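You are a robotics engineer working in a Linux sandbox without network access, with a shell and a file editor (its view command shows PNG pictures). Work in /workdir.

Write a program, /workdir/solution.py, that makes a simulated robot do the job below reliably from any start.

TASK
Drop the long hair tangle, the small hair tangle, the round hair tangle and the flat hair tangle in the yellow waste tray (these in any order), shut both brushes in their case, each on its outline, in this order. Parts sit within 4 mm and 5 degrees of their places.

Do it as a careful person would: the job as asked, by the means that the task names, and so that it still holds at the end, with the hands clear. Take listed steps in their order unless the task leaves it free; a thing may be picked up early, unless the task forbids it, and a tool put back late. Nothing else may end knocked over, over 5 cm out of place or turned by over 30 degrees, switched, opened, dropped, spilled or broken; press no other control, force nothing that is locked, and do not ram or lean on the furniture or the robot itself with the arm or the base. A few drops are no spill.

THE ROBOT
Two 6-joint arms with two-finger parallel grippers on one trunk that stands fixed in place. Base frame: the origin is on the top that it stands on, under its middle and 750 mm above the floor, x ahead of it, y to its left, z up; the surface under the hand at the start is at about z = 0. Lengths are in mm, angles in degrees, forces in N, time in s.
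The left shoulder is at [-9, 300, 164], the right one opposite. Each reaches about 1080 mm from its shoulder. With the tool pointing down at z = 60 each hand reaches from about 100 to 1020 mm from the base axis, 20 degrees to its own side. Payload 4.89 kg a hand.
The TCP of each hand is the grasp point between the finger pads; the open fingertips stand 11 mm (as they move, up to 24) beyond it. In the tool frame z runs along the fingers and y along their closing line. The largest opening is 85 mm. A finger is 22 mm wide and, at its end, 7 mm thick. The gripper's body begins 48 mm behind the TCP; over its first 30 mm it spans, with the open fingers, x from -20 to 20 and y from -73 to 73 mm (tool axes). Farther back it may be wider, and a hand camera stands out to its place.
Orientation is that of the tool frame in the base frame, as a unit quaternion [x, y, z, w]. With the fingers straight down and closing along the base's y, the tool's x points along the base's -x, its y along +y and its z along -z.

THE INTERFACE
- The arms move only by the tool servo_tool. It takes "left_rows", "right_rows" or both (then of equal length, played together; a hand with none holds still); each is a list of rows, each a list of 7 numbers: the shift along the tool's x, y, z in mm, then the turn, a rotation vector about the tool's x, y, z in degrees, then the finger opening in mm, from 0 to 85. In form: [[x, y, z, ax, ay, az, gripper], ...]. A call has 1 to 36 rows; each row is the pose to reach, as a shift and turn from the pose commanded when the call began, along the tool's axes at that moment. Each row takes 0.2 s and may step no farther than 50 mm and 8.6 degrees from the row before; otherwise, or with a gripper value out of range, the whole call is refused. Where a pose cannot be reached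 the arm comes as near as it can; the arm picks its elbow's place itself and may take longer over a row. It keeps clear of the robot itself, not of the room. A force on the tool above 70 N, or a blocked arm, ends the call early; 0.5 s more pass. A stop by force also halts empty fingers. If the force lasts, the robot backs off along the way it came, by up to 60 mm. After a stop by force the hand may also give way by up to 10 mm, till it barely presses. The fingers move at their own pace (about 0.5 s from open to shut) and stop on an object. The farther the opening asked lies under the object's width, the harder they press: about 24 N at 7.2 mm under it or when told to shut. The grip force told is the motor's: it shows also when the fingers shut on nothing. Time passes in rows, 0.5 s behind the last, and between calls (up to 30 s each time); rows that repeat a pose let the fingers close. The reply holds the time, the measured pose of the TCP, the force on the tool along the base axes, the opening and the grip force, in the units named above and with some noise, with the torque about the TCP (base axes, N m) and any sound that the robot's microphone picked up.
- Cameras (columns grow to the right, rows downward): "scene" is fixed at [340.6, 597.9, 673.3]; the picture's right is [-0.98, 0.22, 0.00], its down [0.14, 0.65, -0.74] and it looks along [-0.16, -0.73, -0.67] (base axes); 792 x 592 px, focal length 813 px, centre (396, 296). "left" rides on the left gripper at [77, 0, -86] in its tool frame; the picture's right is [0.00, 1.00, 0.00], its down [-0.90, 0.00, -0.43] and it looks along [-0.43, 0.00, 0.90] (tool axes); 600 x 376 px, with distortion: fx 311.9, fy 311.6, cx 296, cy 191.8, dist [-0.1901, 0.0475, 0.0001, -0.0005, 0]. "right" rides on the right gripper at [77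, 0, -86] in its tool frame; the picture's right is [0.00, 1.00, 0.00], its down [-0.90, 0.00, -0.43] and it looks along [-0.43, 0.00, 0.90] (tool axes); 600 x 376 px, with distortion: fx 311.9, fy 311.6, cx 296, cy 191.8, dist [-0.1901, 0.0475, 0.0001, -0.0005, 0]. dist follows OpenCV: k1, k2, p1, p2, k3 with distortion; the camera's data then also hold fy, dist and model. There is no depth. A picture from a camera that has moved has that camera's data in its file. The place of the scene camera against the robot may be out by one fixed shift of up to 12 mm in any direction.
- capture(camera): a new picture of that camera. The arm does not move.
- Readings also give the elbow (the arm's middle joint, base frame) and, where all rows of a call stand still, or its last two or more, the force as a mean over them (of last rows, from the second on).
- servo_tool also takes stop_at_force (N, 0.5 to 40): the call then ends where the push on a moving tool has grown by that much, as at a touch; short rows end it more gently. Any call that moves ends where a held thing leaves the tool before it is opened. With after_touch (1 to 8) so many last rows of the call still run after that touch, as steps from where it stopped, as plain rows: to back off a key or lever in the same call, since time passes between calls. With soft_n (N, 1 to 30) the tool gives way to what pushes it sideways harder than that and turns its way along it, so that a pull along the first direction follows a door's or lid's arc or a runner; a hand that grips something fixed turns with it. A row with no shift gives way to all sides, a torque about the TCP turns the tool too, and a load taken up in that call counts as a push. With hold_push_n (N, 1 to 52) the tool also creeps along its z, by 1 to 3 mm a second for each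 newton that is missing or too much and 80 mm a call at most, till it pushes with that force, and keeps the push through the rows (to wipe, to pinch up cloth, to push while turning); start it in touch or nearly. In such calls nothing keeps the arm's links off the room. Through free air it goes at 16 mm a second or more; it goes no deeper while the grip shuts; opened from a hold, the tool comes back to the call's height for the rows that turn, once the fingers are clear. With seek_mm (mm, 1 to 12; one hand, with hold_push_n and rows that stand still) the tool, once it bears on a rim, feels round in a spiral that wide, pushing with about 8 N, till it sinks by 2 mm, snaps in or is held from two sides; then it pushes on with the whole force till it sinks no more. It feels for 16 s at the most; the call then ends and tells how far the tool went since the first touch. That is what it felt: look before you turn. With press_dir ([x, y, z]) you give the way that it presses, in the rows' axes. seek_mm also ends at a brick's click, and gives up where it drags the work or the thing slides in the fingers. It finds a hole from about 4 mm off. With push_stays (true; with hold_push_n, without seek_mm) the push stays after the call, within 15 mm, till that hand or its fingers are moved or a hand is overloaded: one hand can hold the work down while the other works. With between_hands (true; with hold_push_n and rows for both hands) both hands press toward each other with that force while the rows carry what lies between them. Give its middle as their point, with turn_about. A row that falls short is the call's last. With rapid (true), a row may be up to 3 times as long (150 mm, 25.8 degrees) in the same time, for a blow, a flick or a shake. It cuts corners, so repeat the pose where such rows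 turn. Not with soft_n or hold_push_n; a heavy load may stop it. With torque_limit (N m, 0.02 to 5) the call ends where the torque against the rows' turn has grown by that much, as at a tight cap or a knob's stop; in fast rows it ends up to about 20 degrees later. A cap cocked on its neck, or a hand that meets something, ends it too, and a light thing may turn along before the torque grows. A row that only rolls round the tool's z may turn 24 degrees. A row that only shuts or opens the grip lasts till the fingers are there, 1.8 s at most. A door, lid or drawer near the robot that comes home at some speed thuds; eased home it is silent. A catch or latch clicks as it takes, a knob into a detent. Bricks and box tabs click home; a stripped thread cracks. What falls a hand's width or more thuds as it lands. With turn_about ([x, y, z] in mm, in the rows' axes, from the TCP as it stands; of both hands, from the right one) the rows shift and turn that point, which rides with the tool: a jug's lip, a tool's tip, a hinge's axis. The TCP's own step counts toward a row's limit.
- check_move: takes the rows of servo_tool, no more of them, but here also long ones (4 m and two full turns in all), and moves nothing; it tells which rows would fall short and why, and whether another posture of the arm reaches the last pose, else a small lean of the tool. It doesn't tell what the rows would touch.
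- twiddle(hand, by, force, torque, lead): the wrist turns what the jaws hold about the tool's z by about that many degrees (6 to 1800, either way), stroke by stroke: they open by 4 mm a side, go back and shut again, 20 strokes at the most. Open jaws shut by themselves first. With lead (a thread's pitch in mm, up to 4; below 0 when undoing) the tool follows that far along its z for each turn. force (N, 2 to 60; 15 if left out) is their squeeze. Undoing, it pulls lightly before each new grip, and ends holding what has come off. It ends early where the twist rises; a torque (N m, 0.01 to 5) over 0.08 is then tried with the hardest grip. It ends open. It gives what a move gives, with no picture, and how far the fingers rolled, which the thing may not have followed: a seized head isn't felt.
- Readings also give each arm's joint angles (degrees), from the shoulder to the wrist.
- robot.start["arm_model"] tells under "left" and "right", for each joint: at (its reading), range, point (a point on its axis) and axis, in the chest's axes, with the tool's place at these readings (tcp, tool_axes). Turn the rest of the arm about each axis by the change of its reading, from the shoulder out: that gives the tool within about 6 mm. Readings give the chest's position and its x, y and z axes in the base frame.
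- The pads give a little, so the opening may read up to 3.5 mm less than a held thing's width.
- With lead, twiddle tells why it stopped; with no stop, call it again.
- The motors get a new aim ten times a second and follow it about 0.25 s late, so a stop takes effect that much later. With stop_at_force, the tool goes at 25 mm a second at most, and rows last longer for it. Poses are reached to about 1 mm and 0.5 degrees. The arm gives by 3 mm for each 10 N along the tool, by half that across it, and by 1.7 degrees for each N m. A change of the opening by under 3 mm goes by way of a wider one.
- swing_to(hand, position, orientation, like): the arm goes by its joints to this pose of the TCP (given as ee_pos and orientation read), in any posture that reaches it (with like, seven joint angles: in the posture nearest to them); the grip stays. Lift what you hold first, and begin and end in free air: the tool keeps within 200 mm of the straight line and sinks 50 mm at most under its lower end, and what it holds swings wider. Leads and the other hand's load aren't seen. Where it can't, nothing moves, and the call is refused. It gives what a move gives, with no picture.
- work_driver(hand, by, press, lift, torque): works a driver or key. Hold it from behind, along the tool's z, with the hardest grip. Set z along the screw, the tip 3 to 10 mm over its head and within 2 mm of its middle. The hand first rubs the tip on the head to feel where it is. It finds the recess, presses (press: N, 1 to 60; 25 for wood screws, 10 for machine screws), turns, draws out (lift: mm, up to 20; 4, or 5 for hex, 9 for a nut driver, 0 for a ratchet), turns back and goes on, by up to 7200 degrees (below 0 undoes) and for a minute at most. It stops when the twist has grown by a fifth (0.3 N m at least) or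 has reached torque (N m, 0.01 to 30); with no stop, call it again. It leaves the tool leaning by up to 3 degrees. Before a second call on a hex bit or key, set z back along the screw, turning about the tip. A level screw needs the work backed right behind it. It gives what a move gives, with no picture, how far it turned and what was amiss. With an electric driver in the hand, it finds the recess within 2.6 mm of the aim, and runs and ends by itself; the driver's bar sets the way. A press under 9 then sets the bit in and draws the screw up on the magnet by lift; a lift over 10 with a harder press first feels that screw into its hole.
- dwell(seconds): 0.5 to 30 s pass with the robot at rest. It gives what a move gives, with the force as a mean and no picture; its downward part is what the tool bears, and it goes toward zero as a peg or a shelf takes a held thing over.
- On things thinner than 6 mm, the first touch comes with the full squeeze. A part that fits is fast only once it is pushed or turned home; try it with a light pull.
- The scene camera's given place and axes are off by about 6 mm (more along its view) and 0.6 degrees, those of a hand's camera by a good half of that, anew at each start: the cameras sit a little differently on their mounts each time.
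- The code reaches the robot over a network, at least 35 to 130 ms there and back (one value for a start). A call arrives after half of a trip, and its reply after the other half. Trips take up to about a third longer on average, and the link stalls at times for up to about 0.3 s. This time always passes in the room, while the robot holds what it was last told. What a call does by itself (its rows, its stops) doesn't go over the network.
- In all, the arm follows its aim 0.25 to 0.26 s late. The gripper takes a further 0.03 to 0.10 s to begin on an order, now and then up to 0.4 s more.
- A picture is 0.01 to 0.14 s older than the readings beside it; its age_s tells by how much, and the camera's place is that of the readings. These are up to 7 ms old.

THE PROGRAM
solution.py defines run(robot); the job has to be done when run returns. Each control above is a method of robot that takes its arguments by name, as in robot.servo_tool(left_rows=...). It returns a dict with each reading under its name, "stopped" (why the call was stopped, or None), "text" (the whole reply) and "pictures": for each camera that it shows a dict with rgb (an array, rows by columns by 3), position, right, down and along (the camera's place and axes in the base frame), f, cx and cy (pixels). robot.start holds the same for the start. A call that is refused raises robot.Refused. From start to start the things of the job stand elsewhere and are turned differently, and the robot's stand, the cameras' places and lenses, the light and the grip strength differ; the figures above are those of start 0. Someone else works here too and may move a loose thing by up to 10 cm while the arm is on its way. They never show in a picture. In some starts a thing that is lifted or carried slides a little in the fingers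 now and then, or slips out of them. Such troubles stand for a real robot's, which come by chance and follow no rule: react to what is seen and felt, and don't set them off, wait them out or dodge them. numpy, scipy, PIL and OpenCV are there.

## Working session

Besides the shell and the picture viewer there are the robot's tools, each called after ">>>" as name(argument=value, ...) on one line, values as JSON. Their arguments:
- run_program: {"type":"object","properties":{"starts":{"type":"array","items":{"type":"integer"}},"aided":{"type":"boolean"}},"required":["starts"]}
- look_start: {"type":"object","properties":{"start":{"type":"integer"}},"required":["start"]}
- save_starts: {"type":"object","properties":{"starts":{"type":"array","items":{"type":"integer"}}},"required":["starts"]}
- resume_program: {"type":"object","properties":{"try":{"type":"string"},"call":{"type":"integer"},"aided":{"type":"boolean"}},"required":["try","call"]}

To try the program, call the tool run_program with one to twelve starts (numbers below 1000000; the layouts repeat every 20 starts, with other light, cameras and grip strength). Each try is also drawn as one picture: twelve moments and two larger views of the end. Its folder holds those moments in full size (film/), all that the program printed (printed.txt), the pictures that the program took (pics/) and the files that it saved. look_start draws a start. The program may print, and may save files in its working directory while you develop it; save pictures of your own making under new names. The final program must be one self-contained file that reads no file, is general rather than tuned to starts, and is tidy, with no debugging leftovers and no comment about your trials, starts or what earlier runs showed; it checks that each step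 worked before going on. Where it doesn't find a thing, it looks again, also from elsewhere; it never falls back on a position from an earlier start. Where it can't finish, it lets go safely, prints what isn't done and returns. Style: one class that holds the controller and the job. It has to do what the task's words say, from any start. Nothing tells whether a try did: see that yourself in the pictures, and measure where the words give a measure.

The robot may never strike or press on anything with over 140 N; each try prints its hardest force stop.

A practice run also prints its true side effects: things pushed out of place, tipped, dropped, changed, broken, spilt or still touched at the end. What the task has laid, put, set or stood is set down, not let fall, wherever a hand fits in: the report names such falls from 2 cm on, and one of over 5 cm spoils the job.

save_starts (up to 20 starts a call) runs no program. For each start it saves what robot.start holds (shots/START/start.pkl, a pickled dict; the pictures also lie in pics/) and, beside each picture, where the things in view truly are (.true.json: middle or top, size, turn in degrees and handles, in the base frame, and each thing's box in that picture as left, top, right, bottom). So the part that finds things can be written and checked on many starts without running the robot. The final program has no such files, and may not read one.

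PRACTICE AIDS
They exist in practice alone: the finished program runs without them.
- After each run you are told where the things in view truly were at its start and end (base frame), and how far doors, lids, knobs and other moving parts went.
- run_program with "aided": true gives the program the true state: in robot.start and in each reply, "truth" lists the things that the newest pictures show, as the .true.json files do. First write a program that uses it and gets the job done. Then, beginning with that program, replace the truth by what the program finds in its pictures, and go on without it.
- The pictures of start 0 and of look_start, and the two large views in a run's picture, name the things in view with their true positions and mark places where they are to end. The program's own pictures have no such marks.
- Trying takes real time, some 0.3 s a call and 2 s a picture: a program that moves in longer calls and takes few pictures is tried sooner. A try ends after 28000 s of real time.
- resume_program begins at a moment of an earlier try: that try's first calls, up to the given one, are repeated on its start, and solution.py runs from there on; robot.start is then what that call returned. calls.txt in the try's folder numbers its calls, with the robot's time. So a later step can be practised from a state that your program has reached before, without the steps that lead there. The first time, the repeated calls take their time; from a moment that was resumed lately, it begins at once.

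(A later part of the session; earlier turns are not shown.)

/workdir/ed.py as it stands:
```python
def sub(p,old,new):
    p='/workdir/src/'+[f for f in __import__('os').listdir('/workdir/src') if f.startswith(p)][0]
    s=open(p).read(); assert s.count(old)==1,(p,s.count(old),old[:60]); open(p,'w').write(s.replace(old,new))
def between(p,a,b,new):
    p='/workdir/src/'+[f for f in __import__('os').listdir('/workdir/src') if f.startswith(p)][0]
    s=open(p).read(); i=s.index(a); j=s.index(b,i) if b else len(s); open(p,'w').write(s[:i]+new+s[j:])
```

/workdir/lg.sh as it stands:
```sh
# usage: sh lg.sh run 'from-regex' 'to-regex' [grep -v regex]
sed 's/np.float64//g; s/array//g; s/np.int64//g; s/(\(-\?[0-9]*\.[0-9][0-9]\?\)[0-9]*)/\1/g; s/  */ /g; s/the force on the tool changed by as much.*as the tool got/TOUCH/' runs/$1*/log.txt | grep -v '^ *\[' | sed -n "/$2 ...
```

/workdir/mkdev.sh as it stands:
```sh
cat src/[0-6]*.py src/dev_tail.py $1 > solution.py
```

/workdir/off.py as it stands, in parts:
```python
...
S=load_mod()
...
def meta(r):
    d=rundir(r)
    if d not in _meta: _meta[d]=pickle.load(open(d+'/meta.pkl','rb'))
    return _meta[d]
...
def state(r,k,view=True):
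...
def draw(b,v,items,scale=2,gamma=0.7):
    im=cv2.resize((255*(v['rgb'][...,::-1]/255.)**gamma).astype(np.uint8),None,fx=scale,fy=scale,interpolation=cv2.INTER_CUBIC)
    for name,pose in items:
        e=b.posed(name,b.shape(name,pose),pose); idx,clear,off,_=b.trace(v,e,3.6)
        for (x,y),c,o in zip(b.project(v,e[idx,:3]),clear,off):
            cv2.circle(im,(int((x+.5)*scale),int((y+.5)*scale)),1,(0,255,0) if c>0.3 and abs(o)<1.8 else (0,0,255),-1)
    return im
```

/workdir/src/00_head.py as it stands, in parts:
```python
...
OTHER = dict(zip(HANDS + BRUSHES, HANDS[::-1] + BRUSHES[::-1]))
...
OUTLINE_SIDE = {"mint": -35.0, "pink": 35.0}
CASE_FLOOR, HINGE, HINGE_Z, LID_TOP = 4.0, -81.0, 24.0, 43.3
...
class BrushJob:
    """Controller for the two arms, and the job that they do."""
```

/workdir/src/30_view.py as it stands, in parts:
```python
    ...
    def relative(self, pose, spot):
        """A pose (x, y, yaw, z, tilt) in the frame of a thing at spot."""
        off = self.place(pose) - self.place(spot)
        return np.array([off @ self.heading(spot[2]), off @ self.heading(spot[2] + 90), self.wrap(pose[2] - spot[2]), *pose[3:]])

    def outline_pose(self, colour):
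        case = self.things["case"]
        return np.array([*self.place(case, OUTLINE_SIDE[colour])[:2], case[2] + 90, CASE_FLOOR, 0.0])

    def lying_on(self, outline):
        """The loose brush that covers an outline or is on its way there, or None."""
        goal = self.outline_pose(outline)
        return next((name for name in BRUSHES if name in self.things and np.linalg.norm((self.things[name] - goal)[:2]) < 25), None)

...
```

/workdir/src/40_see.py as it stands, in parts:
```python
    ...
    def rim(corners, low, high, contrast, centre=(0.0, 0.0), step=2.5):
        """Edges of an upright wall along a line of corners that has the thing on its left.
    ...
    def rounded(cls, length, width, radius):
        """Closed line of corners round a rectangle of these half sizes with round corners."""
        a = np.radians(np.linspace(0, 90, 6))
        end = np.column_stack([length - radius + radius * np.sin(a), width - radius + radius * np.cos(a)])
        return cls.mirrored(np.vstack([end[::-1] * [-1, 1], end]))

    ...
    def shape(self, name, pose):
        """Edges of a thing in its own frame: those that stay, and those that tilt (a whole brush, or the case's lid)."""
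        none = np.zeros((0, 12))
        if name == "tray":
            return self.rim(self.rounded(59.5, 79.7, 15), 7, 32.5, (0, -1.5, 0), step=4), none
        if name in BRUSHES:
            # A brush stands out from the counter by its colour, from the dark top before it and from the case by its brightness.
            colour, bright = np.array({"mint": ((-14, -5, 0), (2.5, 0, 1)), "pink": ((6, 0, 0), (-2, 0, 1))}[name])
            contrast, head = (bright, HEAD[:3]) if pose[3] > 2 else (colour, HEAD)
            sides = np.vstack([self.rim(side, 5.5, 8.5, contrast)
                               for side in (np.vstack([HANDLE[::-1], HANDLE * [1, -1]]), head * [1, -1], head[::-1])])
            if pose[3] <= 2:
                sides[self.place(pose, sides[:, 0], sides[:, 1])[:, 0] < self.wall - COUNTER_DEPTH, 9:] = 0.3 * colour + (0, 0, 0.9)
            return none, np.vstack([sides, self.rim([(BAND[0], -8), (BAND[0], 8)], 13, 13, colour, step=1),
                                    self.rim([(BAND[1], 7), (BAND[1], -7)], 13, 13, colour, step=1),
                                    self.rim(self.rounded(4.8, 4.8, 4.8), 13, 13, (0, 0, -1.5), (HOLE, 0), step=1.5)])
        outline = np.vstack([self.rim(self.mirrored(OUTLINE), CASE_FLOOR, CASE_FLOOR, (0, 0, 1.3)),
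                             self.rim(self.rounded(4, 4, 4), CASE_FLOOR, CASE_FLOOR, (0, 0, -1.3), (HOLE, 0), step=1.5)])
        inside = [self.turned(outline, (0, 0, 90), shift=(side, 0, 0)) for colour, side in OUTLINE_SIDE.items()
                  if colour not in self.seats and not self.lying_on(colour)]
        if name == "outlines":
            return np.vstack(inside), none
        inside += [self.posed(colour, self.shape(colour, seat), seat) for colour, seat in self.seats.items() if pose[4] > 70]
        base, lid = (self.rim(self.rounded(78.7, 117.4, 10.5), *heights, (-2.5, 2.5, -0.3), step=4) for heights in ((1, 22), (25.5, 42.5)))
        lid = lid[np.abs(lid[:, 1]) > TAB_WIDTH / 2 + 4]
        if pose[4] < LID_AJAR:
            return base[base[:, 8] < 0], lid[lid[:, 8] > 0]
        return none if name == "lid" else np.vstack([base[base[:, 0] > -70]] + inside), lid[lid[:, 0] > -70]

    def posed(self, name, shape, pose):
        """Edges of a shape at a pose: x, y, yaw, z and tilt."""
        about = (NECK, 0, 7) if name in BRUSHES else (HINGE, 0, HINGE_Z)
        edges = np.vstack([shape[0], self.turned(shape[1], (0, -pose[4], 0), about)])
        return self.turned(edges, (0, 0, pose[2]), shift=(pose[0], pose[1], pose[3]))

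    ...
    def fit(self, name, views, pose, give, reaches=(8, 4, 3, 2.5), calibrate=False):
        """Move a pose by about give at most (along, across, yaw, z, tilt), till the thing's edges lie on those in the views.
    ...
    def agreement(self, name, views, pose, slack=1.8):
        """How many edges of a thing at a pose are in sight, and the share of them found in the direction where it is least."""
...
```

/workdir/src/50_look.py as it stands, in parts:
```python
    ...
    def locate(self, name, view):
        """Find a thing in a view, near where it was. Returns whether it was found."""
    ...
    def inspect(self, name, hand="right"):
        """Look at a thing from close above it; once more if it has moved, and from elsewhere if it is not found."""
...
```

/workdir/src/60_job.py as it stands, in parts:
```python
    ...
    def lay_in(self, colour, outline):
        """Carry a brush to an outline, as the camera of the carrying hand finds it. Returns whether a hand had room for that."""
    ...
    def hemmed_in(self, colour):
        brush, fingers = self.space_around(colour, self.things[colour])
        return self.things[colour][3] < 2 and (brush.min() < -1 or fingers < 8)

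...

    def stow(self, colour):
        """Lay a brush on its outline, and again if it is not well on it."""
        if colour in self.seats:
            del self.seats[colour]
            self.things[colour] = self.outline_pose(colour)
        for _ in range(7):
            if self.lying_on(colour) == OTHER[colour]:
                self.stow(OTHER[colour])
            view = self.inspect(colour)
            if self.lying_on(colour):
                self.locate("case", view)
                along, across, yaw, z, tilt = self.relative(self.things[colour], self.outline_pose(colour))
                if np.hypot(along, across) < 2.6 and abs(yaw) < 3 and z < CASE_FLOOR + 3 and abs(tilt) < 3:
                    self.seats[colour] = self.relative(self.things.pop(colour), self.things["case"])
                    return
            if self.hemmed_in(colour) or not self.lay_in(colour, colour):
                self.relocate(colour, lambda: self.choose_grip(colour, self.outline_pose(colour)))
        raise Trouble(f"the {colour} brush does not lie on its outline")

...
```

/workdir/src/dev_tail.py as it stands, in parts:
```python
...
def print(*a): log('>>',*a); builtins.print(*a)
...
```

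```bash
cd /workdir && ls runs/044_start70020/pics | grep png | tr '\n' ' '; sed -n 120,212p runs/044_start70020/calls.txt | cut -c1-220; python3 - <<'E'
import cv2,glob,numpy as np
fs=[f for f in sorted(glob.glob('/workdir/runs/044_start70020/pics/*.png')) if 136<=int(f.split('/')[-1][:3])<=211]
ims=[]
for f in fs:
    im=(255*(cv2.imread(f)/255.)**0.6).astype(np.uint8); im=cv2.resize(im,None,fx=0.8,fy=0.8,interpolation=cv2.INTER_AREA); cv2.putText(im,f.split('/')[-1],(5,20),0,0.6,(0,255,255),1); ims.append(im)
while len(ims)%4: ims.append(ims[0]*0)
cv2.imwrite('/workdir/v/a.png',np.vstack([np.hstack(ims[i:i+4]) for i in range(0,len(ims),4)]))
E
```

```text
000_left.png 000_right.png 000_scene.png 004_left.png 008_right.png 010_right.png 013_left.png 015_left.png 018_left.png 022_right.png 025_right.png 027_right.png 032_right.png 037_right.png 052_right.png 060_right.png 063_right.png 067_right.png 081_right.png 089_right.png 091_right.png 093_right.png 097_right.png 110_right.png 118_right.png 120_right.png 124_right.png 137_right.png 145_right.png 147_right.png 149_right.png 151_right.png 154_right.png 160_right.png 167_right.png 169_right.png 171_right.png 174_right.png 180_right.png 187_right.png 189_right.png 191_right.png 195_right.png 201_right.png 208_right.png 210_right.png 213_right.png 220_right.png 226_right.png 228_right.png 232_right.png 238_right.png 245_right.png 247_right.png 249_right.png 258_right.png 262_left.png 271_right.png 120 283.2 s capture
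121 286.0 s servo_tool
122 286.1 s capture
123 290.6 s servo_tool
124 290.6 s capture
125 292.6 s servo_tool
126 295.1 s servo_tool
127 296.3 s servo_tool
128 298.3 s servo_tool
129 302.9 s servo_tool
130 303.0 s capture
131 304.6 s servo_tool
132 307.8 s servo_tool
133 309.0 s servo_tool
134 311.0 s servo_tool
135 314.9 s servo_tool
136 314.9 s capture
137 319.1 s servo_tool
138 319.2 s capture
139 323.1 s servo_tool
140 323.1 s capture
141 328.1 s servo_tool
142 328.1 s capture
143 330.0 s servo_tool
144 332.4 s servo_tool
145 333.5 s servo_tool
146 335.5 s servo_tool
147 341.0 s servo_tool
148 341.1 s capture
149 342.8 s servo_tool
150 345.8 s servo_tool
151 347.0 s servo_tool
152 349.0 s servo_tool
153 352.9 s servo_tool
154 352.9 s capture
155 355.1 s servo_tool
156 355.2 s capture
157 359.9 s servo_tool
158 359.9 s capture
159 364.6 s servo_tool
160 367.4 s servo_tool
161 367.4 s capture
162 369.3 s servo_tool
163 371.6 s servo_tool
164 372.8 s servo_tool
165 374.9 s servo_tool
166 376.2 s servo_tool
167 376.3 s capture
168 377.9 s servo_tool
169 381.1 s servo_tool
170 382.2 s servo_tool
171 384.2 s servo_tool
172 388.1 s servo_tool
173 388.1 s capture
174 392.7 s servo_tool
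175 392.8 s capture
176 397.7 s servo_tool
177 400.5 s servo_tool
178 400.6 s capture
179 402.4 s servo_tool
180 404.8 s servo_tool
181 405.9 s servo_tool
182 407.9 s servo_tool
183 409.3 s servo_tool
184 409.4 s capture
185 411.1 s servo_tool
186 414.2 s servo_tool
187 415.4 s servo_tool
188 417.3 s servo_tool
189 421.2 s servo_tool
190 421.3 s capture
191 426.1 s servo_tool
192 426.1 s capture
193 431.0 s servo_tool
194 433.7 s servo_tool
195 433.8 s capture
196 435.7 s servo_tool
197 438.1 s servo_tool
198 439.4 s servo_tool
199 441.4 s servo_tool
200 442.8 s servo_tool
201 442.9 s capture
202 444.5 s servo_tool
203 447.6 s servo_tool
204 448.8 s servo_tool
205 450.8 s servo_tool
206 454.6 s servo_tool
207 454.7 s capture
208 457.1 s servo_tool
209 457.2 s capture
210 462.0 s servo_tool
211 462.0 s capture
212 463.6 s servo_tool
```

View /workdir/v/a.png

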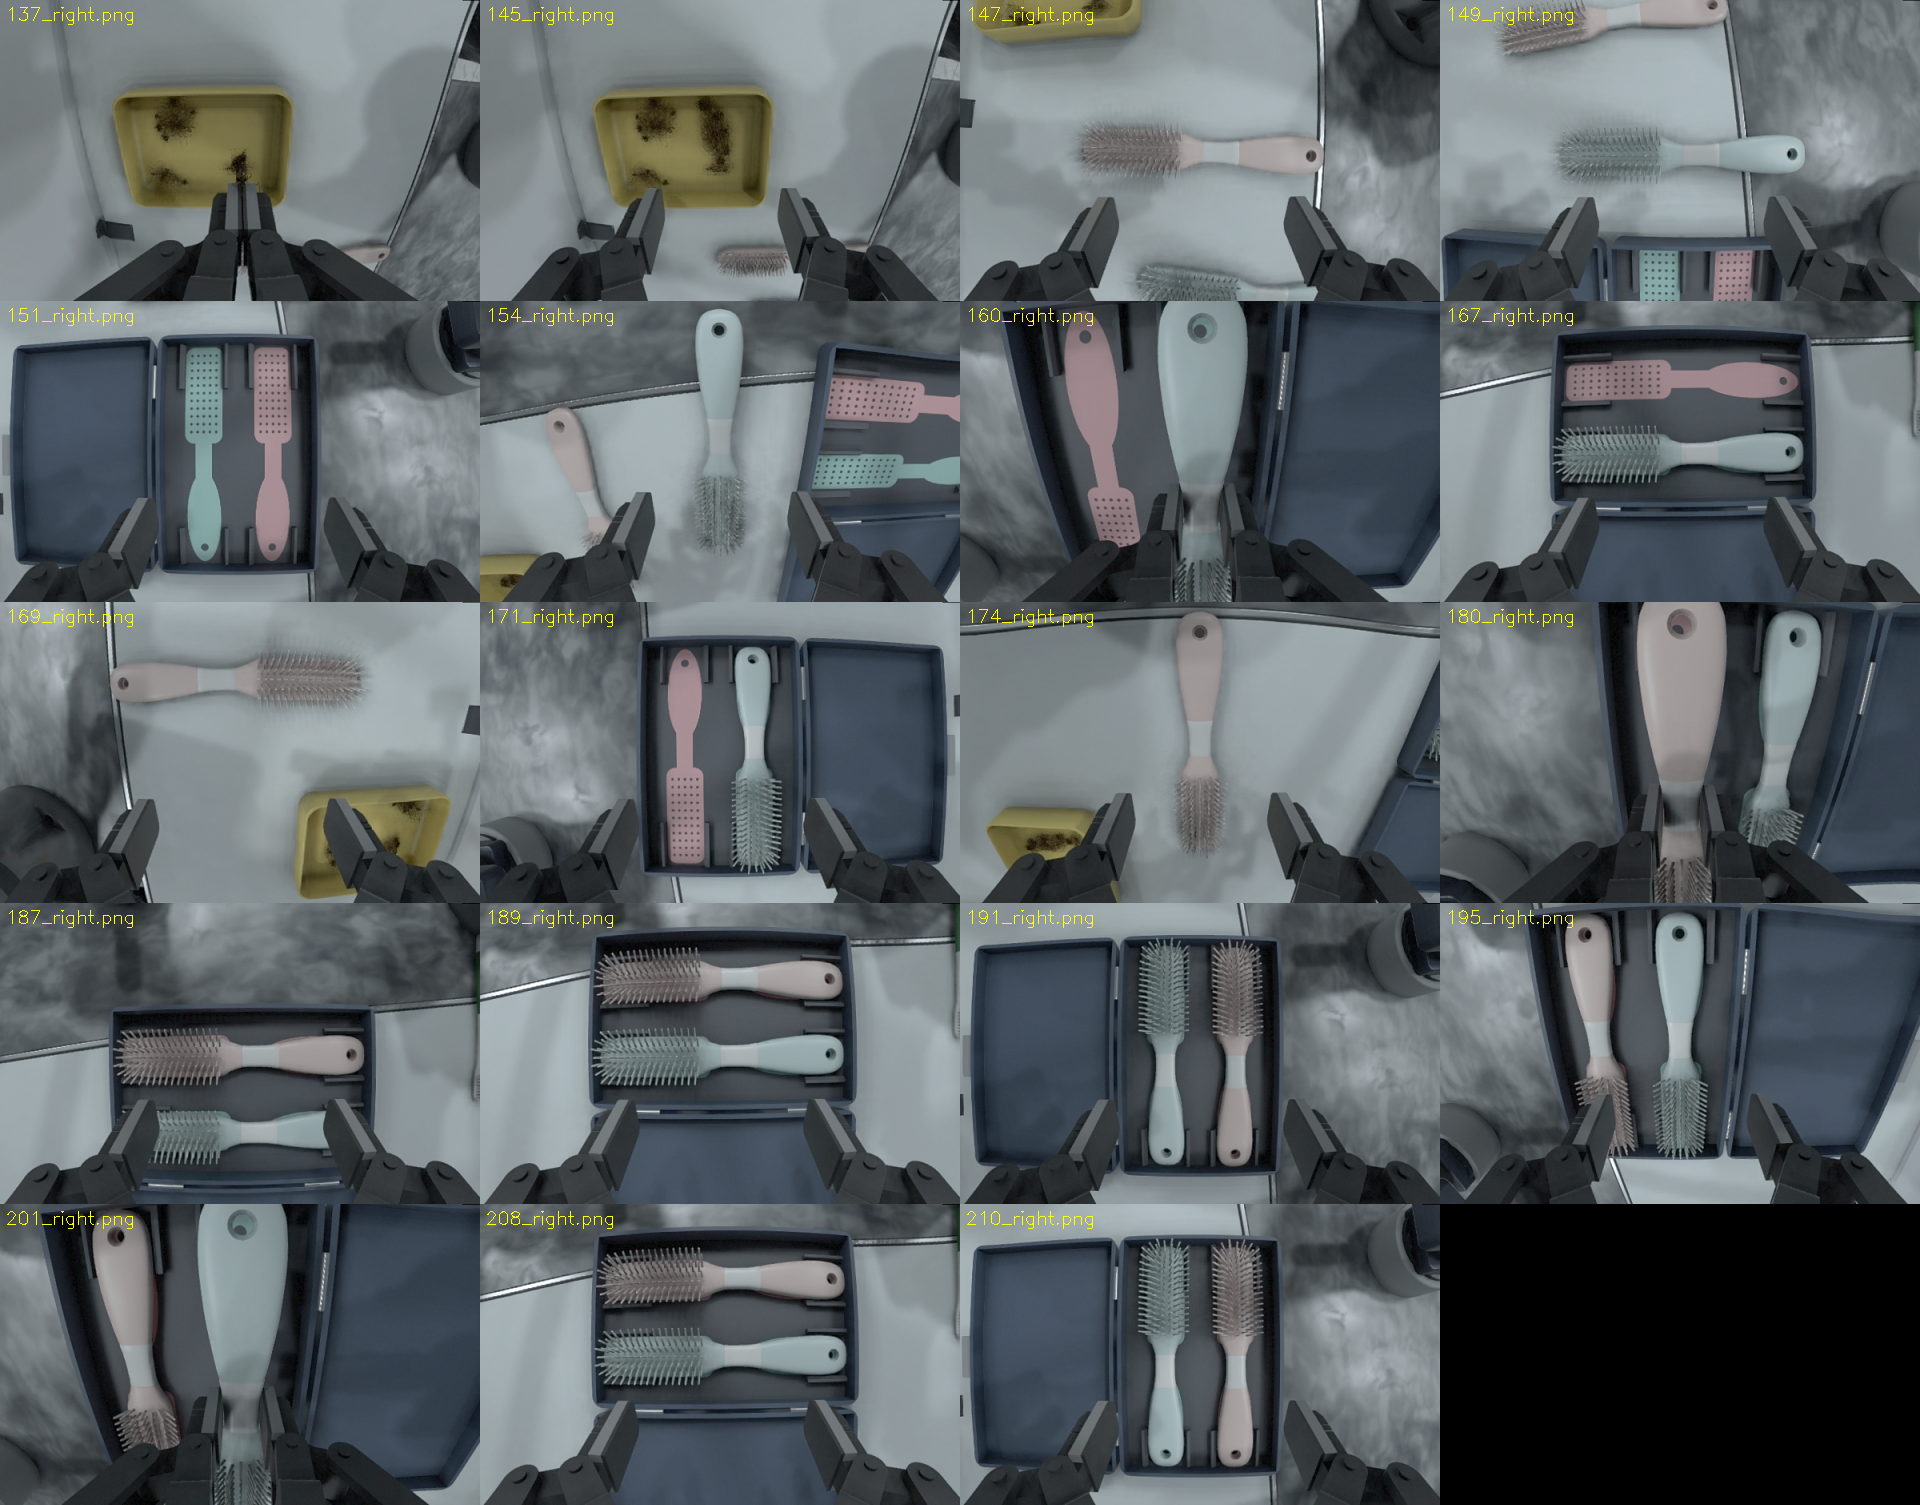

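```bash
cd /workdir && cp solution.py final_b.py && rm -rf src_v5 && cp -r src src_v5 && sh mkdev.sh && cat src/dev_tail.py | head -50
```

```text
# ---- development logging
import pickle, traceback, builtins, sys
LOG=open('log.txt','w'); META=[]
np.set_printoptions(linewidth=200,suppress=True,precision=2)
def log(*a): builtins.print(*a,file=LOG,flush=True)
def print(*a): log('>>',*a); builtins.print(*a)
def chain():
    f=sys._getframe(2); n=[]
    while f:
        if f.f_code.co_filename==chain.__code__.co_filename and f.f_code.co_name not in('w','run','attempt','clear_hair','<lambda>','<listcomp>','look'): n.append(f.f_code.co_name)
        f=f.f_back
    return '/'.join(n[::-1])
def short(a): return [x for x in a if not isinstance(x,dict) and not callable(x) and not (isinstance(x,list) and x and isinstance(x[0],dict))]
def watch(name,pre=False):
    f=getattr(BrushJob,name)
    def w(self,*a,**k):
        if pre: log('%.0f'%self.now['clock'],name,*short(a))
        try: r=f(self,*a,**k)
        except Trouble as e:
            log('   !',name,e,{h:(self.width(h),self.now[h+'_ee_pos']) for h in HANDS}); raise
        if not pre: log('    ',name,*short(a)[:1],'->',r)
        return r
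    setattr(BrushJob,name,w)
for n in 'survey calibrate inspect carry slide_clear lay_elsewhere set_aside drag pluck discard gather pinch stow swing_lid press_lid back_off'.split(): watch(n,True)
for n in 'grip fit hair_on hair_in_tray loose_hair search relative landing_pose press_lid'.split(): watch(n)
_snap,_play,_agree=BrushJob.snap,BrushJob.play,BrushJob.agreement
def snap(self,hand):
    v=_snap(self,hand)
    META.append(dict(tag=chain(),view={k:x for k,x in v.items() if k not in('rgb','tint')},things={k:x.copy() for k,x in self.things.items()},seats=dict(self.seats),carried=self.carried,
        err=dict(self.mount_error),white=dict(self.white),wall=self.wall,busy=self.busy,pose={h:self.pose(h) for h in HANDS},w={h:self.width(h) for h in HANDS},clock=self.now['clock'],truth=self.now.get('truth')))
    pickle.dump(META,open('meta.pkl','wb')); log('    pic',len(META)-1,hand,META[-1]['tag']); return v
def play(self,hand,poses,*a,**k):
    poses=list(poses); r=_play(self,hand,poses,*a,**k)
    if r or k or self.clicked: log('    play',chain(),hand,r,'off',self.pose(hand)[0]-poses[-1][0],'w',self.width(hand),'click'*self.clicked)
    return r
def agreement(self,*a):
    r=_agree(self,*a)
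    if sys._getframe(1).f_code.co_name in('confirm','locate'): log('     agree',r)
    return r
BrushJob.snap,BrushJob.play,BrushJob.agreement=snap,play,agreement
def run(robot):
    b=BrushJob(robot)
    try: b.run()
    finally: log(b.things,b.seats,b.mount_error); builtins.print('seats',[(s[:3]-[OUTLINE_SIDE[c],0,90]).round(1) for c,s in b.seats.items()])
```

>>> run_program(starts=[70020])

```text
start 70020: the program ran to its end; ended at 720 s after 329 calls; force stops 0; side effects: none; picture: runs/045_start70020/film.png
truly, at the start (base frame, mm): long hair tangle middle [348.0, -227.0, 32.0]; waste tray top [451.0, -403.0, 4.0], turned -88.0 degrees; small hair tangle middle [391.0, -229.0, 32.0]; round hair tangle middle [328.0, -111.0, 32.0]; flat hair tangle middle [288.0, -110.0, 32.0]; brush case middle [257.0, 91.0, 12.0], turned 173.0 degrees; mint hairbrush middle [248.0, -104.0, 14.0], turned -5.0 degrees; pink hairbrush middle [304.0, -234.0, 14.0], turned 4.0 degrees; yellow waste tray middle [451.0, -403.0, 18.0], turned -88.0 degrees; brush case lid middle [420.0, 72.0, 15.0], turned to 176.0 degrees (shut 0.0, open 176.0)
truly, at the end (base frame, mm): long hair tangle middle [422.0, -419.0, 9.0]; waste tray top [451.0, -403.0, 4.0], turned -88.0 degrees; small hair tangle middle [481.0, -383.0, 8.0]; round hair tangle middle [483.0, -429.0, 12.0]; flat hair tangle middle [418.0, -378.0, 8.0]; brush case middle [253.0, 92.0, 12.0], turned 173.0 degrees; mint hairbrush middle [288.0, 87.0, 19.0], turned -97.0 degrees; pink hairbrush middle [219.0, 96.0, 19.0], turned -97.0 degrees
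truly, parts that move: brush case lid turns from 0 (shut) to 176 (open) degrees: 176 at the start, -0 to 176 on the way, -0 at the end; centre table drawer slides from 0 (shut) to 344 (open) mm: 0 at the start, 0 to 0 on the way, 0 at the end; top right table drawer slides from 0 (shut) to 344 (open) mm: 0 at the start, 0 to 0 on the way, 0 at the end; middle right table drawer slides from 0 (shut) to 344 (open) mm: 0 at the start, 0 to 0 on the way, 0 at the end
Setback: the mint brush does not lie on its outline.
The job is done.
seats [array([-0.7,  0.3,  0.8]), array([ 1.9,  1.1, -0.3])]
```

```bash
cd /workdir && f=runs/045_start70020/log.txt; grep -n "fit outlines" $f; n=$(grep -n "stow mint" $f | head -1 | cut -d: -f1); sed -n "$n,\$p" $f | grep -v "array(\[\[\|^       \[\|play\|grip\|agree" | cut -c1-150 | sed 's/np.float64//; s/array//' | head -120; tail -1 $f
```

```text
13:     fit outlines -> (array([255.69,  90.62, 173.01,   0.  , 176.  ]), 1280, np.float64(0.9905331921830038))
18:     fit outlines -> (array([256.86,  89.93, 173.1 ,   0.  , 176.  ]), 1300, np.float64(0.9914736625179895))
280 stow mint
280 inspect mint
    pic 27 right stow/inspect
     fit mint -> (([ 248.22, -107.06,   -6.2 ,    0.  ,    0.  ]), 199, (0.9066269988788209))
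282 inspect case right
    pic 28 right stow/lay_in/inspect
     fit case -> (([256.34,  89.13, 173.16,   0.  , 176.  ]), 645, (0.9590458174961535))
285 carry mint [291.09  84.96 263.16   4.     0.  ] ('right', 0, 0, -13.0)
    pic 29 right stow/lay_in/carry/take_hold
     fit mint -> (([ 248.6 , -105.45,   -5.92,    0.  ,    0.  ]), 199, (0.8130271045009673))
    pic 30 right stow/lay_in/carry
     fit mint -> (([292.71,  84.69, 262.97,  50.23,   0.  ]), 97, (0.9217860623216116))
309 inspect mint
    pic 31 right stow/inspect
     fit mint -> (([290.31,  85.52, 263.2 ,   4.  ,   0.  ]), 139, (0.9655027448705747))
     fit case -> (([257.22,  90.57, 173.32,   0.  , 176.  ]), 350, (0.8433485079733932))
     relative [290.31  85.52 263.2    4.     0.  ] -> [ 1.16 -1.55 -0.11  4.    0.  ]
     relative [290.31  85.52 263.2    4.     0.  ] -> [-33.45   1.16  89.89   4.     0.  ]
313 stow pink
313 inspect pink
    pic 32 right stow/inspect
     fit pink -> (([ 307.17, -240.63,    0.28,    0.  ,    0.  ]), 199, (0.9327651273559509))
317 inspect case right
    pic 33 right stow/lay_in/inspect
     fit case -> (([257.96,  90.35, 173.17,   0.  , 176.  ]), 554, (0.9692048660769511))
321 carry pink [223.21  94.52 263.17   4.     0.  ] ('right', 0, 0, -13.0)
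    pic 34 right stow/lay_in/carry/take_hold
     fit pink -> (([ 305.52, -240.24,    0.19,    0.  ,    0.  ]), 199, (0.8668149095577199))
    pic 35 right stow/lay_in/carry
     fit pink -> (([224.83,  94.28, 263.24,  48.33,   0.  ]), 97, (0.9031753461762606))
347 inspect pink
    pic 36 right stow/inspect
     fit pink -> (([223.05,  94.29, 263.65,   4.  ,   0.  ]), 139, (0.9655027448705747))
     fit case -> (([257.12,  90.4 , 172.89,   0.  , 176.  ]), 186, (0.9390583133043248))
     relative [223.05  94.29 263.65   4.     0.  ] -> [0.35 0.71 0.76 4.   0.  ]
     relative [223.05  94.29 263.65   4.     0.  ] -> [34.29  0.35 90.76  4.    0.  ]
351 stow mint
351 inspect mint
    pic 37 right stow/inspect
     fit mint -> (([290.33,  85.98, 263.25,   4.  ,   0.  ]), 139, (0.9655027448705747))
     fit case -> (([258.6 ,  91.04, 173.75,   0.  , 176.  ]), 270, (0.9259198677565087))
     relative [290.33  85.98 263.25   4.     0.  ] -> [ 1.58 -2.9  -0.5   4.    0.  ]
353 inspect case right
    pic 38 right stow/lay_in/inspect
     fit case -> (([256.44,  89.43, 172.93,   0.  , 176.  ]), 343, (0.9601390735254224))
358 carry mint [291.17  85.12 262.93   4.     0.  ] ('right', 0, 0, -13.0)
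    pic 39 right stow/lay_in/carry/take_hold
     fit mint -> (([291.48,  84.8 , 263.08,   4.  ,   0.  ]), 139, (0.965502744870575))
    pic 40 right stow/lay_in/carry
     fit mint -> (([291.91,  85.42, 262.53,  49.73,   0.  ]), 97, (0.9376421894515025))
382 inspect mint
    pic 41 right stow/inspect
     fit mint -> (([290.28,  85.63, 263.15,   4.  ,   0.  ]), 139, (0.9655027448705747))
     fit case -> (([258.8 ,  90.91, 173.77,   0.  , 176.  ]), 270, (0.9191071653015079))
     relative [290.28  85.63 263.15   4.     0.  ] -> [ 1.83 -3.13 -0.63  4.    0.  ]
386 inspect case right
    pic 42 right stow/lay_in/inspect
     fit case -> (([256.47,  89.47, 172.95,   0.  , 176.  ]), 342, (0.9554088607862834))
391 carry mint [291.21  85.17 262.95   4.     0.  ] ('right', 0, 0, -13.0)
    pic 43 right stow/lay_in/carry/take_hold
     fit mint -> (([291.48,  84.6 , 263.1 ,   4.  ,   0.  ]), 139, (0.965502744870575))
    pic 44 right stow/lay_in/carry
     fit mint -> (([293.21,  85.54, 262.31,  50.63,   0.  ]), 97, (0.9252483284759313))
415 inspect mint
    pic 45 right stow/inspect
     fit mint -> (([289.63,  87.03, 263.13,   4.  ,   0.  ]), 139, (0.9655027448705747))
     fit case -> (([258.71,  90.74, 173.8 ,   0.  , 176.  ]), 270, (0.8714000704678299))
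     relative [289.63  87.03 263.13   4.     0.  ] -> [ 0.34 -3.86 -0.68  4.    0.  ]
419 inspect case right
    pic 46 right stow/lay_in/inspect
     fit case -> (([256.49,  89.32, 172.87,   0.  , 176.  ]), 341, (0.9683556564306254))
424 carry mint [291.22  84.98 262.87   4.     0.  ] ('right', 0, 0, -13.0)
    pic 47 right stow/lay_in/carry/take_hold
     fit mint -> (([290.54,  86.28, 263.  ,   4.  ,   0.  ]), 139, (0.9655027448705747))
    pic 48 right stow/lay_in/carry
     fit mint -> (([291.84,  85.22, 262.36,  50.13,   0.  ]), 96, (0.9136131723805145))
449 inspect mint
    pic 49 right stow/inspect
     fit mint -> (([289.97,  85.04, 263.  ,   4.  ,   0.  ]), 139, (0.9655027448705747))
     fit case -> (([258.49,  91.  , 173.73,   0.  , 176.  ]), 270, (0.9327348424175935))
     relative [289.97  85.04 263.     4.     0.  ] -> [ 2.49 -3.06 -0.73  4.    0.  ]
453 inspect case right
    pic 50 right stow/lay_in/inspect
     fit case -> (([256.35,  89.58, 172.92,   0.  , 176.  ]), 343, (0.9625262309631866))
458 carry mint [291.08  85.26 262.92   4.     0.  ] ('right', 0, 0, -13.0)
    pic 51 right stow/lay_in/carry/take_hold
     fit mint -> (([291.22,  84.2 , 262.88,   4.  ,   0.  ]), 139, (0.9655027448705747))
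    pic 52 right stow/lay_in/carry
     fit mint -> (([292.12,  84.64, 262.32,  49.73,   0.  ]), 96, (0.9356353707738482))
482 inspect mint
    pic 53 right stow/inspect
     fit mint -> (([290.52,  85.51, 263.03,   4.  ,   0.  ]), 139, (0.9655027448705747))
     fit case -> (([258.74,  91.1 , 173.74,   0.  , 176.  ]), 270, (0.9067456510836378))
     relative [290.52  85.51 263.03   4.     0.  ] -> [ 2.09 -2.8  -0.72  4.    0.  ]
486 inspect case right
    pic 54 right stow/lay_in/inspect
     fit case -> (([256.46,  89.51, 172.94,   0.  , 176.  ]), 341, (0.9566113320609816))
491 carry mint [291.19  85.21 262.94   4.     0.  ] ('right', 0, 0, -13.0)
    pic 55 right stow/lay_in/carry/take_hold
     fit mint -> (([291.44,  84.31, 262.89,   4.  ,   0.  ]), 139, (0.965502744870575))
    pic 56 right stow/lay_in/carry
     fit mint -> (([291.77,  85.27, 262.31,  50.73,   0.  ]), 96, (0.9134126018234873))
515 inspect mint
    pic 57 right stow/inspect
     fit mint -> (([290.8 ,  85.37, 263.04,   4.  ,   0.  ]), 139, (0.9655027448705747))
     fit case -> (([258.52,  90.91, 173.79,   0.  , 176.  ]), 270, (0.9191071653015079))
     relative [290.8   85.37 263.04   4.     0.  ] -> [ 2.03 -2.31 -0.75  4.    0.  ]
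519 inspect case right
    pic 58 right stow/lay_in/inspect
     fit case -> (([256.71,  89.69, 172.95,   0.  , 176.  ]), 344, (0.9573063219839062))
524 carry mint [291.44  85.39 262.95   4.     0.  ] ('right', 0, 0, -13.0)
    pic 59 right stow/lay_in/carry/take_hold
     fit mint -> (([292.04,  84.31, 262.99,   4.  ,   0.  ]), 139, (0.965502744870575))
    pic 60 right stow/lay_in/carry
     fit mint -> (([292.45,  85.52, 262.66,  49.53,   0.  ]), 96, (0.9356353707738481))
548 inspect mint
    pic 61 right stow/inspect
     fit mint -> (([290.15,  85.33, 263.07,   4.  ,   0.  ]), 139, (0.9655027448705747))
     fit case -> (([258.61,  90.8 , 173.75,   0.  , 176.  ]), 270, (0.9122102887031226))
     relative [290.15  85.33 263.07   4.     0.  ] -> [ 2.   -3.05 -0.69  4.    0.  ]
{'case': array([253.09,  89.97, 172.66,   0.  ,   0.  ]), 'tray': array([ 450.71, -404.21,  -88.55,    0.  ,    0.  ])} {'pink': array([34.29,  0.35, 90.76,  4.  ,  0.  ]), 'mint': array([-33.05,   1.12,  89.68,   4.  ,   0.  ])} {'left': array([ 3.97, -2.73,  3.71,  0.08, -0.09,  0.2 ]), 'right': array([-0.74, -1.45,  0.89,  0.11, -0.15,  0.33])}
```

```bash
cd /workdir && cat > t22.py <<'E'
from off import *
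b,v=state('045_start70020',37)
b.locate('mint',v); b.locate('case',v); print(b.things)
im=draw(b,v,[('case',b.things['case']),('mint',b.things['mint'])],scale=4,gamma=0.5)
cv2.imwrite('v/a.png',im[80:1200,480:2160])
E
python3 t22.py
```

```text
{'case': array([258.6 ,  91.04, 173.75,   0.  , 176.  ]), 'tray': array([ 450.71, -404.21,  -88.55,    0.  ,    0.  ]), 'mint': array([290.33,  85.98, 263.25,   4.  ,   0.  ])}
```

View /workdir/v/a.png

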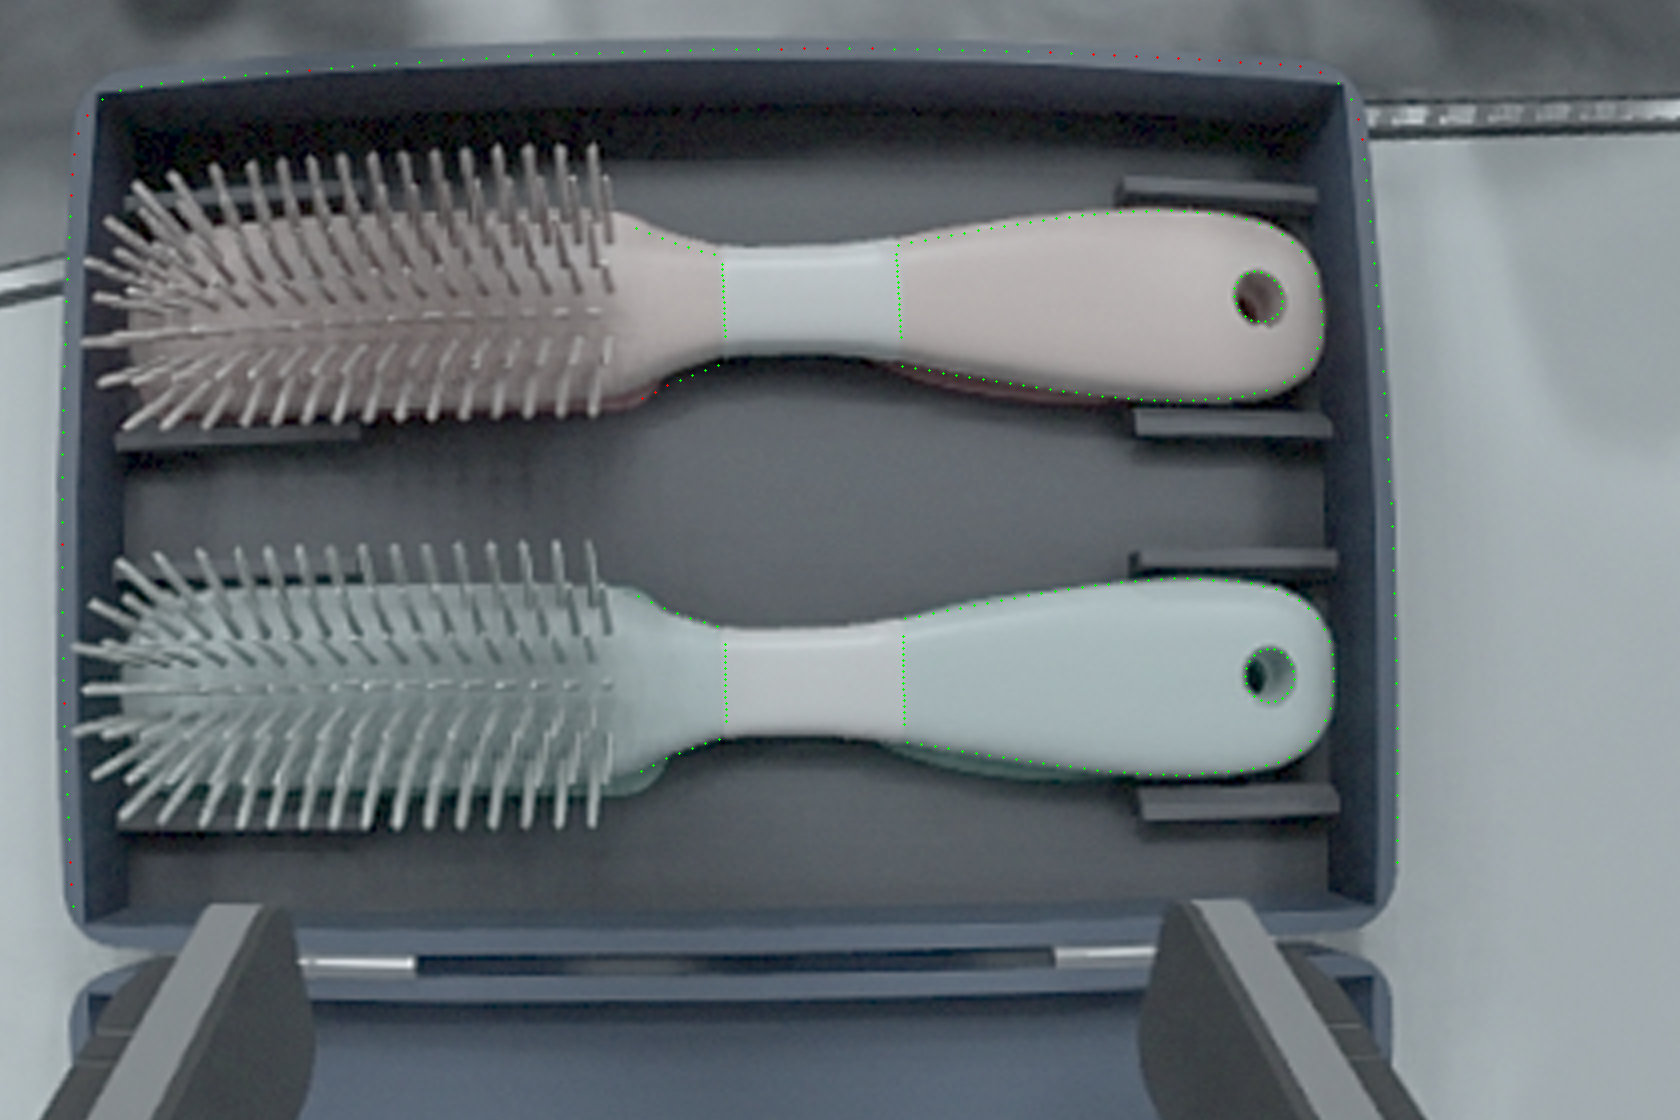

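```bash
cd /workdir && ls runs/*/meta.pkl | wc -l && cat > t23.py <<'E'
import os; os.environ['OMP_NUM_THREADS']=os.environ['OPENBLAS_NUM_THREADS']='1'
from off import *
import sys
def variant(b,inner,hinge=False,z=23.0,t=3.0,c=-1.0):
    base=S.BrushJob.shape
    def shape(name,pose):
        fix,tilt=base(b,name,pose)
        if name=='case' and pose[4]>70 and inner:
            e=b.rim(b.rounded(78.7-t,117.4-t,2),z,z,(0,0,c),step=4)
            fix=np.vstack([fix,e if hinge else e[e[:,0]>-70]])
        return fix,tilt
    b.shape=shape
VAR=[dict(inner=0),dict(inner=1),dict(inner=1,hinge=True),dict(inner=1,hinge=True,z=24,t=3.5)]
def one(r):
    out=[]
    try: M=meta(r)
    except Exception: return out
    for k,m in enumerate(M):
        if m['tag'] not in('stow/inspect','shut_lid/inspect') or m['things']['case'][4]<170: continue
        b,v=state(r,k)
        if m['tag']=='stow/inspect':
            cs=[c for c in S.BRUSHES if c in b.things and b.lying_on(c)==c]
            if not cs: continue
            c=cs[0]
        else:
            c='mint'; b.seats.pop(c); b.things[c]=b.outline_pose(c)
        if not b.locate(c,v) or b.lying_on(c)!=c: continue
        row=[]; case=b.things['case'].copy()
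        for var in VAR:
            variant(b,**var); b.things['case']=case.copy()
            pose,n,sh=b.fit('case',[v],case,(6,6,4,0,0),(12,8,4,3,2.5)); b.things['case']=pose
            row.append([*b.relative(b.things[c],b.outline_pose(c))[:3],sh])
        out.append((r,k,c,m['tag'],np.array(row)))
    return out
if __name__=='__main__':
    from multiprocessing import Pool
    rs=[os.path.dirname(f) for f in sorted(glob.glob('runs/*/meta.pkl')) if int(f[5:8])>=19]
    with Pool(2) as p: R=sum(p.map(one,rs,1),[])
    pickle.dump(R,open('t23.pkl','wb'))
    R=[x for x in R if '70020' not in x[0] or x[1]<42 or x[1]>62]
    A=np.array([x[4] for x in R]); A=A[(np.abs(A[:,:,:3]).max((1,2))<6)]; print(len(A))
    for i in range(len(VAR)): print(VAR[i],'mean',A[:,i].mean(0),'std',A[:,i].std(0),'p95',np.percentile(np.hypot(*A[:,i,:2].T),[50,90,97,100]),'min share',A[:,i,3].min().round(2))
    for x in R:
        if '70020' in x[0]: print(x[1:4],x[4][:,:3].round(1).tolist())
E
time python3 t23.py
```

```text
70
82
{'inner': 0} mean [ 0.21 -0.25  0.09  0.95] std [1.08 0.95 0.35 0.05] p95 [1.17 2.09 3.26 3.71] min share 0.7
{'inner': 1} mean [ 0.1  -0.44  0.06  0.95] std [1.04 0.86 0.32 0.04] p95 [1.14 2.23 2.8  2.93] min share 0.8
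{'inner': 1, 'hinge': True} mean [ 0.11 -0.2   0.11  0.95] std [1.06 0.94 0.32 0.04] p95 [1.08 2.31 2.79 2.9 ] min share 0.78
{'inner': 1, 'hinge': True, 'z': 24, 't': 3.5} mean [ 0.11 -0.2   0.1   0.95] std [1.06 0.92 0.32 0.04] p95 [1.13 2.2  2.75 2.9 ] min share 0.77
(31, 'mint', 'stow/inspect') [[1.2, -1.5, -0.1], [1.1, -1.8, -0.1], [1.1, -1.7, -0.1], [1.1, -1.7, -0.1]]
(36, 'pink', 'stow/inspect') [[0.3, 0.7, 0.8], [0.2, 0.1, 0.5], [0.2, 0.1, 0.5], [0.2, 0.3, 0.6]]
(37, 'mint', 'stow/inspect') [[1.6, -2.9, -0.5], [1.2, -2.3, -0.1], [1.2, -2.4, -0.1], [1.1, -2.3, -0.0]]
(41, 'mint', 'stow/inspect') [[1.8, -3.1, -0.6], [1.3, -2.5, -0.1], [1.3, -2.5, -0.2], [1.3, -2.4, -0.1]]
(68, 'mint', 'stow/inspect') [[2.1, -3.0, -0.8], [1.5, -2.4, -0.2], [1.5, -2.3, -0.2], [1.5, -2.3, -0.2]]
(72, 'mint', 'stow/inspect') [[1.1, -1.9, -0.3], [0.5, -1.3, 0.2], [0.4, -1.2, 0.2], [0.5, -1.2, 0.2]]
(73, 'mint', 'shut_lid/inspect') [[0.1, -0.3, 0.5], [0.2, -1.0, 0.2], [0.2, -1.1, 0.2], [0.2, -0.9, 0.3]]
real	1m21.883s
user	2m19.837s
sys	0m7.227s
```

```bash
cd /workdir && cat > t24.py <<'E'
from t23 import *
def one(r):
    out=[]
    try: M=meta(r)
    except Exception: return out
    for k,m in enumerate(M[:-1]):
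        t=m['tag']
        if 'case' not in m['things']: continue
        nxt=M[k+1]['things']['case']
        if t.endswith('carry') and 'lay_else' not in t and m['carried'] and m['things'].get(m['carried'],np.zeros(5))[3]>0 or t.endswith('stow/carry'):
            b,v=state(r,k); row=[]
            for var in VAR[:2]:
                variant(b,**var); row.append([b.agreement('case',[v],b.things['case']+d,4.5)[1] for d in (0,np.array([15,0,0,0,0]),np.array([0,15,0,0,0]),np.array([40,40,0,0,0]))])
            out.append(('confirm',r,k,np.array(row)))
        elif t in('shut_lid/inspect','stow/lay_in/inspect') :
            b,v=state(r,k); row=[]; case=b.things['case'].copy()
            for var in VAR[:2]:
                variant(b,**var); b.things['case']=case.copy(); ok=b.locate('case',v); row.append([*b.things['case'],ok,b.agreement('case',[v],b.things['case'])[1]])
            out.append(('locate',r,k,np.array(row)))
    return out
if __name__=='__main__':
    from multiprocessing import Pool
    rs=[os.path.dirname(f) for f in sorted(glob.glob('runs/*/meta.pkl')) if int(f[5:8])>=19]
    with Pool(2) as p: R=sum(p.map(one,rs,1),[])
    A=np.array([x[3] for x in R if x[0]=='confirm']); print(len(A),'confirm pct 0,10,50,90,100\n',np.percentile(A,[0,10,50,90,100],axis=0).transpose(2,1,0))
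    A=np.array([x[3] for x in R if x[0]=='locate']); D=np.abs(A[:,1]-A[:,0]); print(len(A),np.percentile(D,[50,90,100],axis=0)); print(np.percentile(A[:,:,6],[0,5,20,50],axis=0).T)
    for x in R:
        if x[0]=='locate' and np.abs(x[3][1]-x[3][0]).max()>0.9: print(x)
E
time python3 t24.py
```

```text
105 confirm pct 0,10,50,90,100
 [[[0.21 0.55 0.63 0.87 0.95]
  [0.24 0.57 0.63 0.82 0.96]]

 [[0.1  0.13 0.19 0.33 0.45]
  [0.1  0.13 0.18 0.3  0.41]]

 [[0.08 0.14 0.21 0.34 0.44]
  [0.06 0.12 0.21 0.31 0.42]]

 [[0.03 0.05 0.11 0.22 0.38]
  [0.02 0.04 0.11 0.22 0.32]]]
68 [[0.19 0.16 0.06 0.   0.   0.   0.01]
 [0.47 0.25 0.15 0.   0.11 0.   0.02]
 [0.61 0.5  0.37 0.   0.17 0.   0.06]]
[[0.91 0.93 0.96 0.97]
 [0.91 0.93 0.95 0.97]]
real	0m55.690s
user	1m33.587s
sys	0m6.642s
```

```bash
cd /workdir && python3 - <<'E'
from ed import *
sub('40','''        inside += [self.posed(colour, self.shape(colour, seat), seat) for colour, seat in self.seats.items() if pose[4] > 70]
''','''        if pose[4] > 70:
            lip = self.rim(self.rounded(75.7, 114.4, 2), 23, 23, (0, 0, -1), step=4)
            inside += [lip[lip[:, 0] > -70]] + [self.posed(colour, self.shape(colour, seat), seat) for colour, seat in self.seats.items()]
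''')
between('60','    def stow(self, colour):','            if self.hemmed_in(colour) or not self.lay_in(colour, colour):','''    def measure_seat(self, colour, view):
        """Pose of a brush in the case; where it seems off its outline, the mean from this view and one of the whole case."""
        self.locate("case", view)
        seat = self.relative(self.things[colour], self.things["case"])
        if np.hypot(seat[0] - OUTLINE_SIDE[colour], seat[1]) > 2.2 and self.locate(colour, self.inspect("case")):
            return (seat + self.relative(self.things[colour], self.things["case"])) / 2
        return seat

    def stow(self, colour):
        """Lay a brush on its outline, and again if it is not well on it; a brush that was laid again may use more of the 4 mm."""
        if colour in self.seats:
            del self.seats[colour]
            self.things[colour] = self.outline_pose(colour)
        slack = 2.6
        for _ in range(7):
            if self.lying_on(colour) == OTHER[colour]:
                self.stow(OTHER[colour])
            view = self.inspect(colour)
            if self.lying_on(colour):
                seat = self.measure_seat(colour, view)
                across, along, yaw, z, tilt = seat - (OUTLINE_SIDE[colour], 0, 90, CASE_FLOOR, 0)
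                if np.hypot(along, across) < slack and abs(yaw) < 3 and z < 3 and abs(tilt) < 3:
                    self.seats[colour] = seat
                    del self.things[colour]
                    return
                slack = min(slack + 0.4, 3.8)
''')
E
awk 'length>140' src/[0-9]*.py; sh mkdev.sh; grep -n "def stow" -A28 src/60_job.py
```

```text
427:    def stow(self, colour):
428-        """Lay a brush on its outline, and again if it is not well on it; a brush that was laid again may use more of the 4 mm."""
429-        if colour in self.seats:
430-            del self.seats[colour]
431-            self.things[colour] = self.outline_pose(colour)
432-        slack = 2.6
433-        for _ in range(7):
434-            if self.lying_on(colour) == OTHER[colour]:
435-                self.stow(OTHER[colour])
436-            view = self.inspect(colour)
437-            if self.lying_on(colour):
438-                seat = self.measure_seat(colour, view)
439-                across, along, yaw, z, tilt = seat - (OUTLINE_SIDE[colour], 0, 90, CASE_FLOOR, 0)
440-                if np.hypot(along, across) < slack and abs(yaw) < 3 and z < 3 and abs(tilt) < 3:
441-                    self.seats[colour] = seat
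442-                    del self.things[colour]
443-                    return
444-                slack = min(slack + 0.4, 3.8)
445-            if self.hemmed_in(colour) or not self.lay_in(colour, colour):
446-                self.relocate(colour, lambda: self.choose_grip(colour, self.outline_pose(colour)))
447-        raise Trouble(f"the {colour} brush does not lie on its outline")
448-
449-    # ------------------------------------------------------------------ the lid
450-
451-    def tab_pose(self, angle, lean, flip, corner):
452-        """Tool pose that has the lid's tab in one corner of the fingertips, so that they clear the lid's wall.
453-
454-        The fingers lean to point toward the latch side; corner is 1 for the one on the latch side, else -1.
455-        """
```

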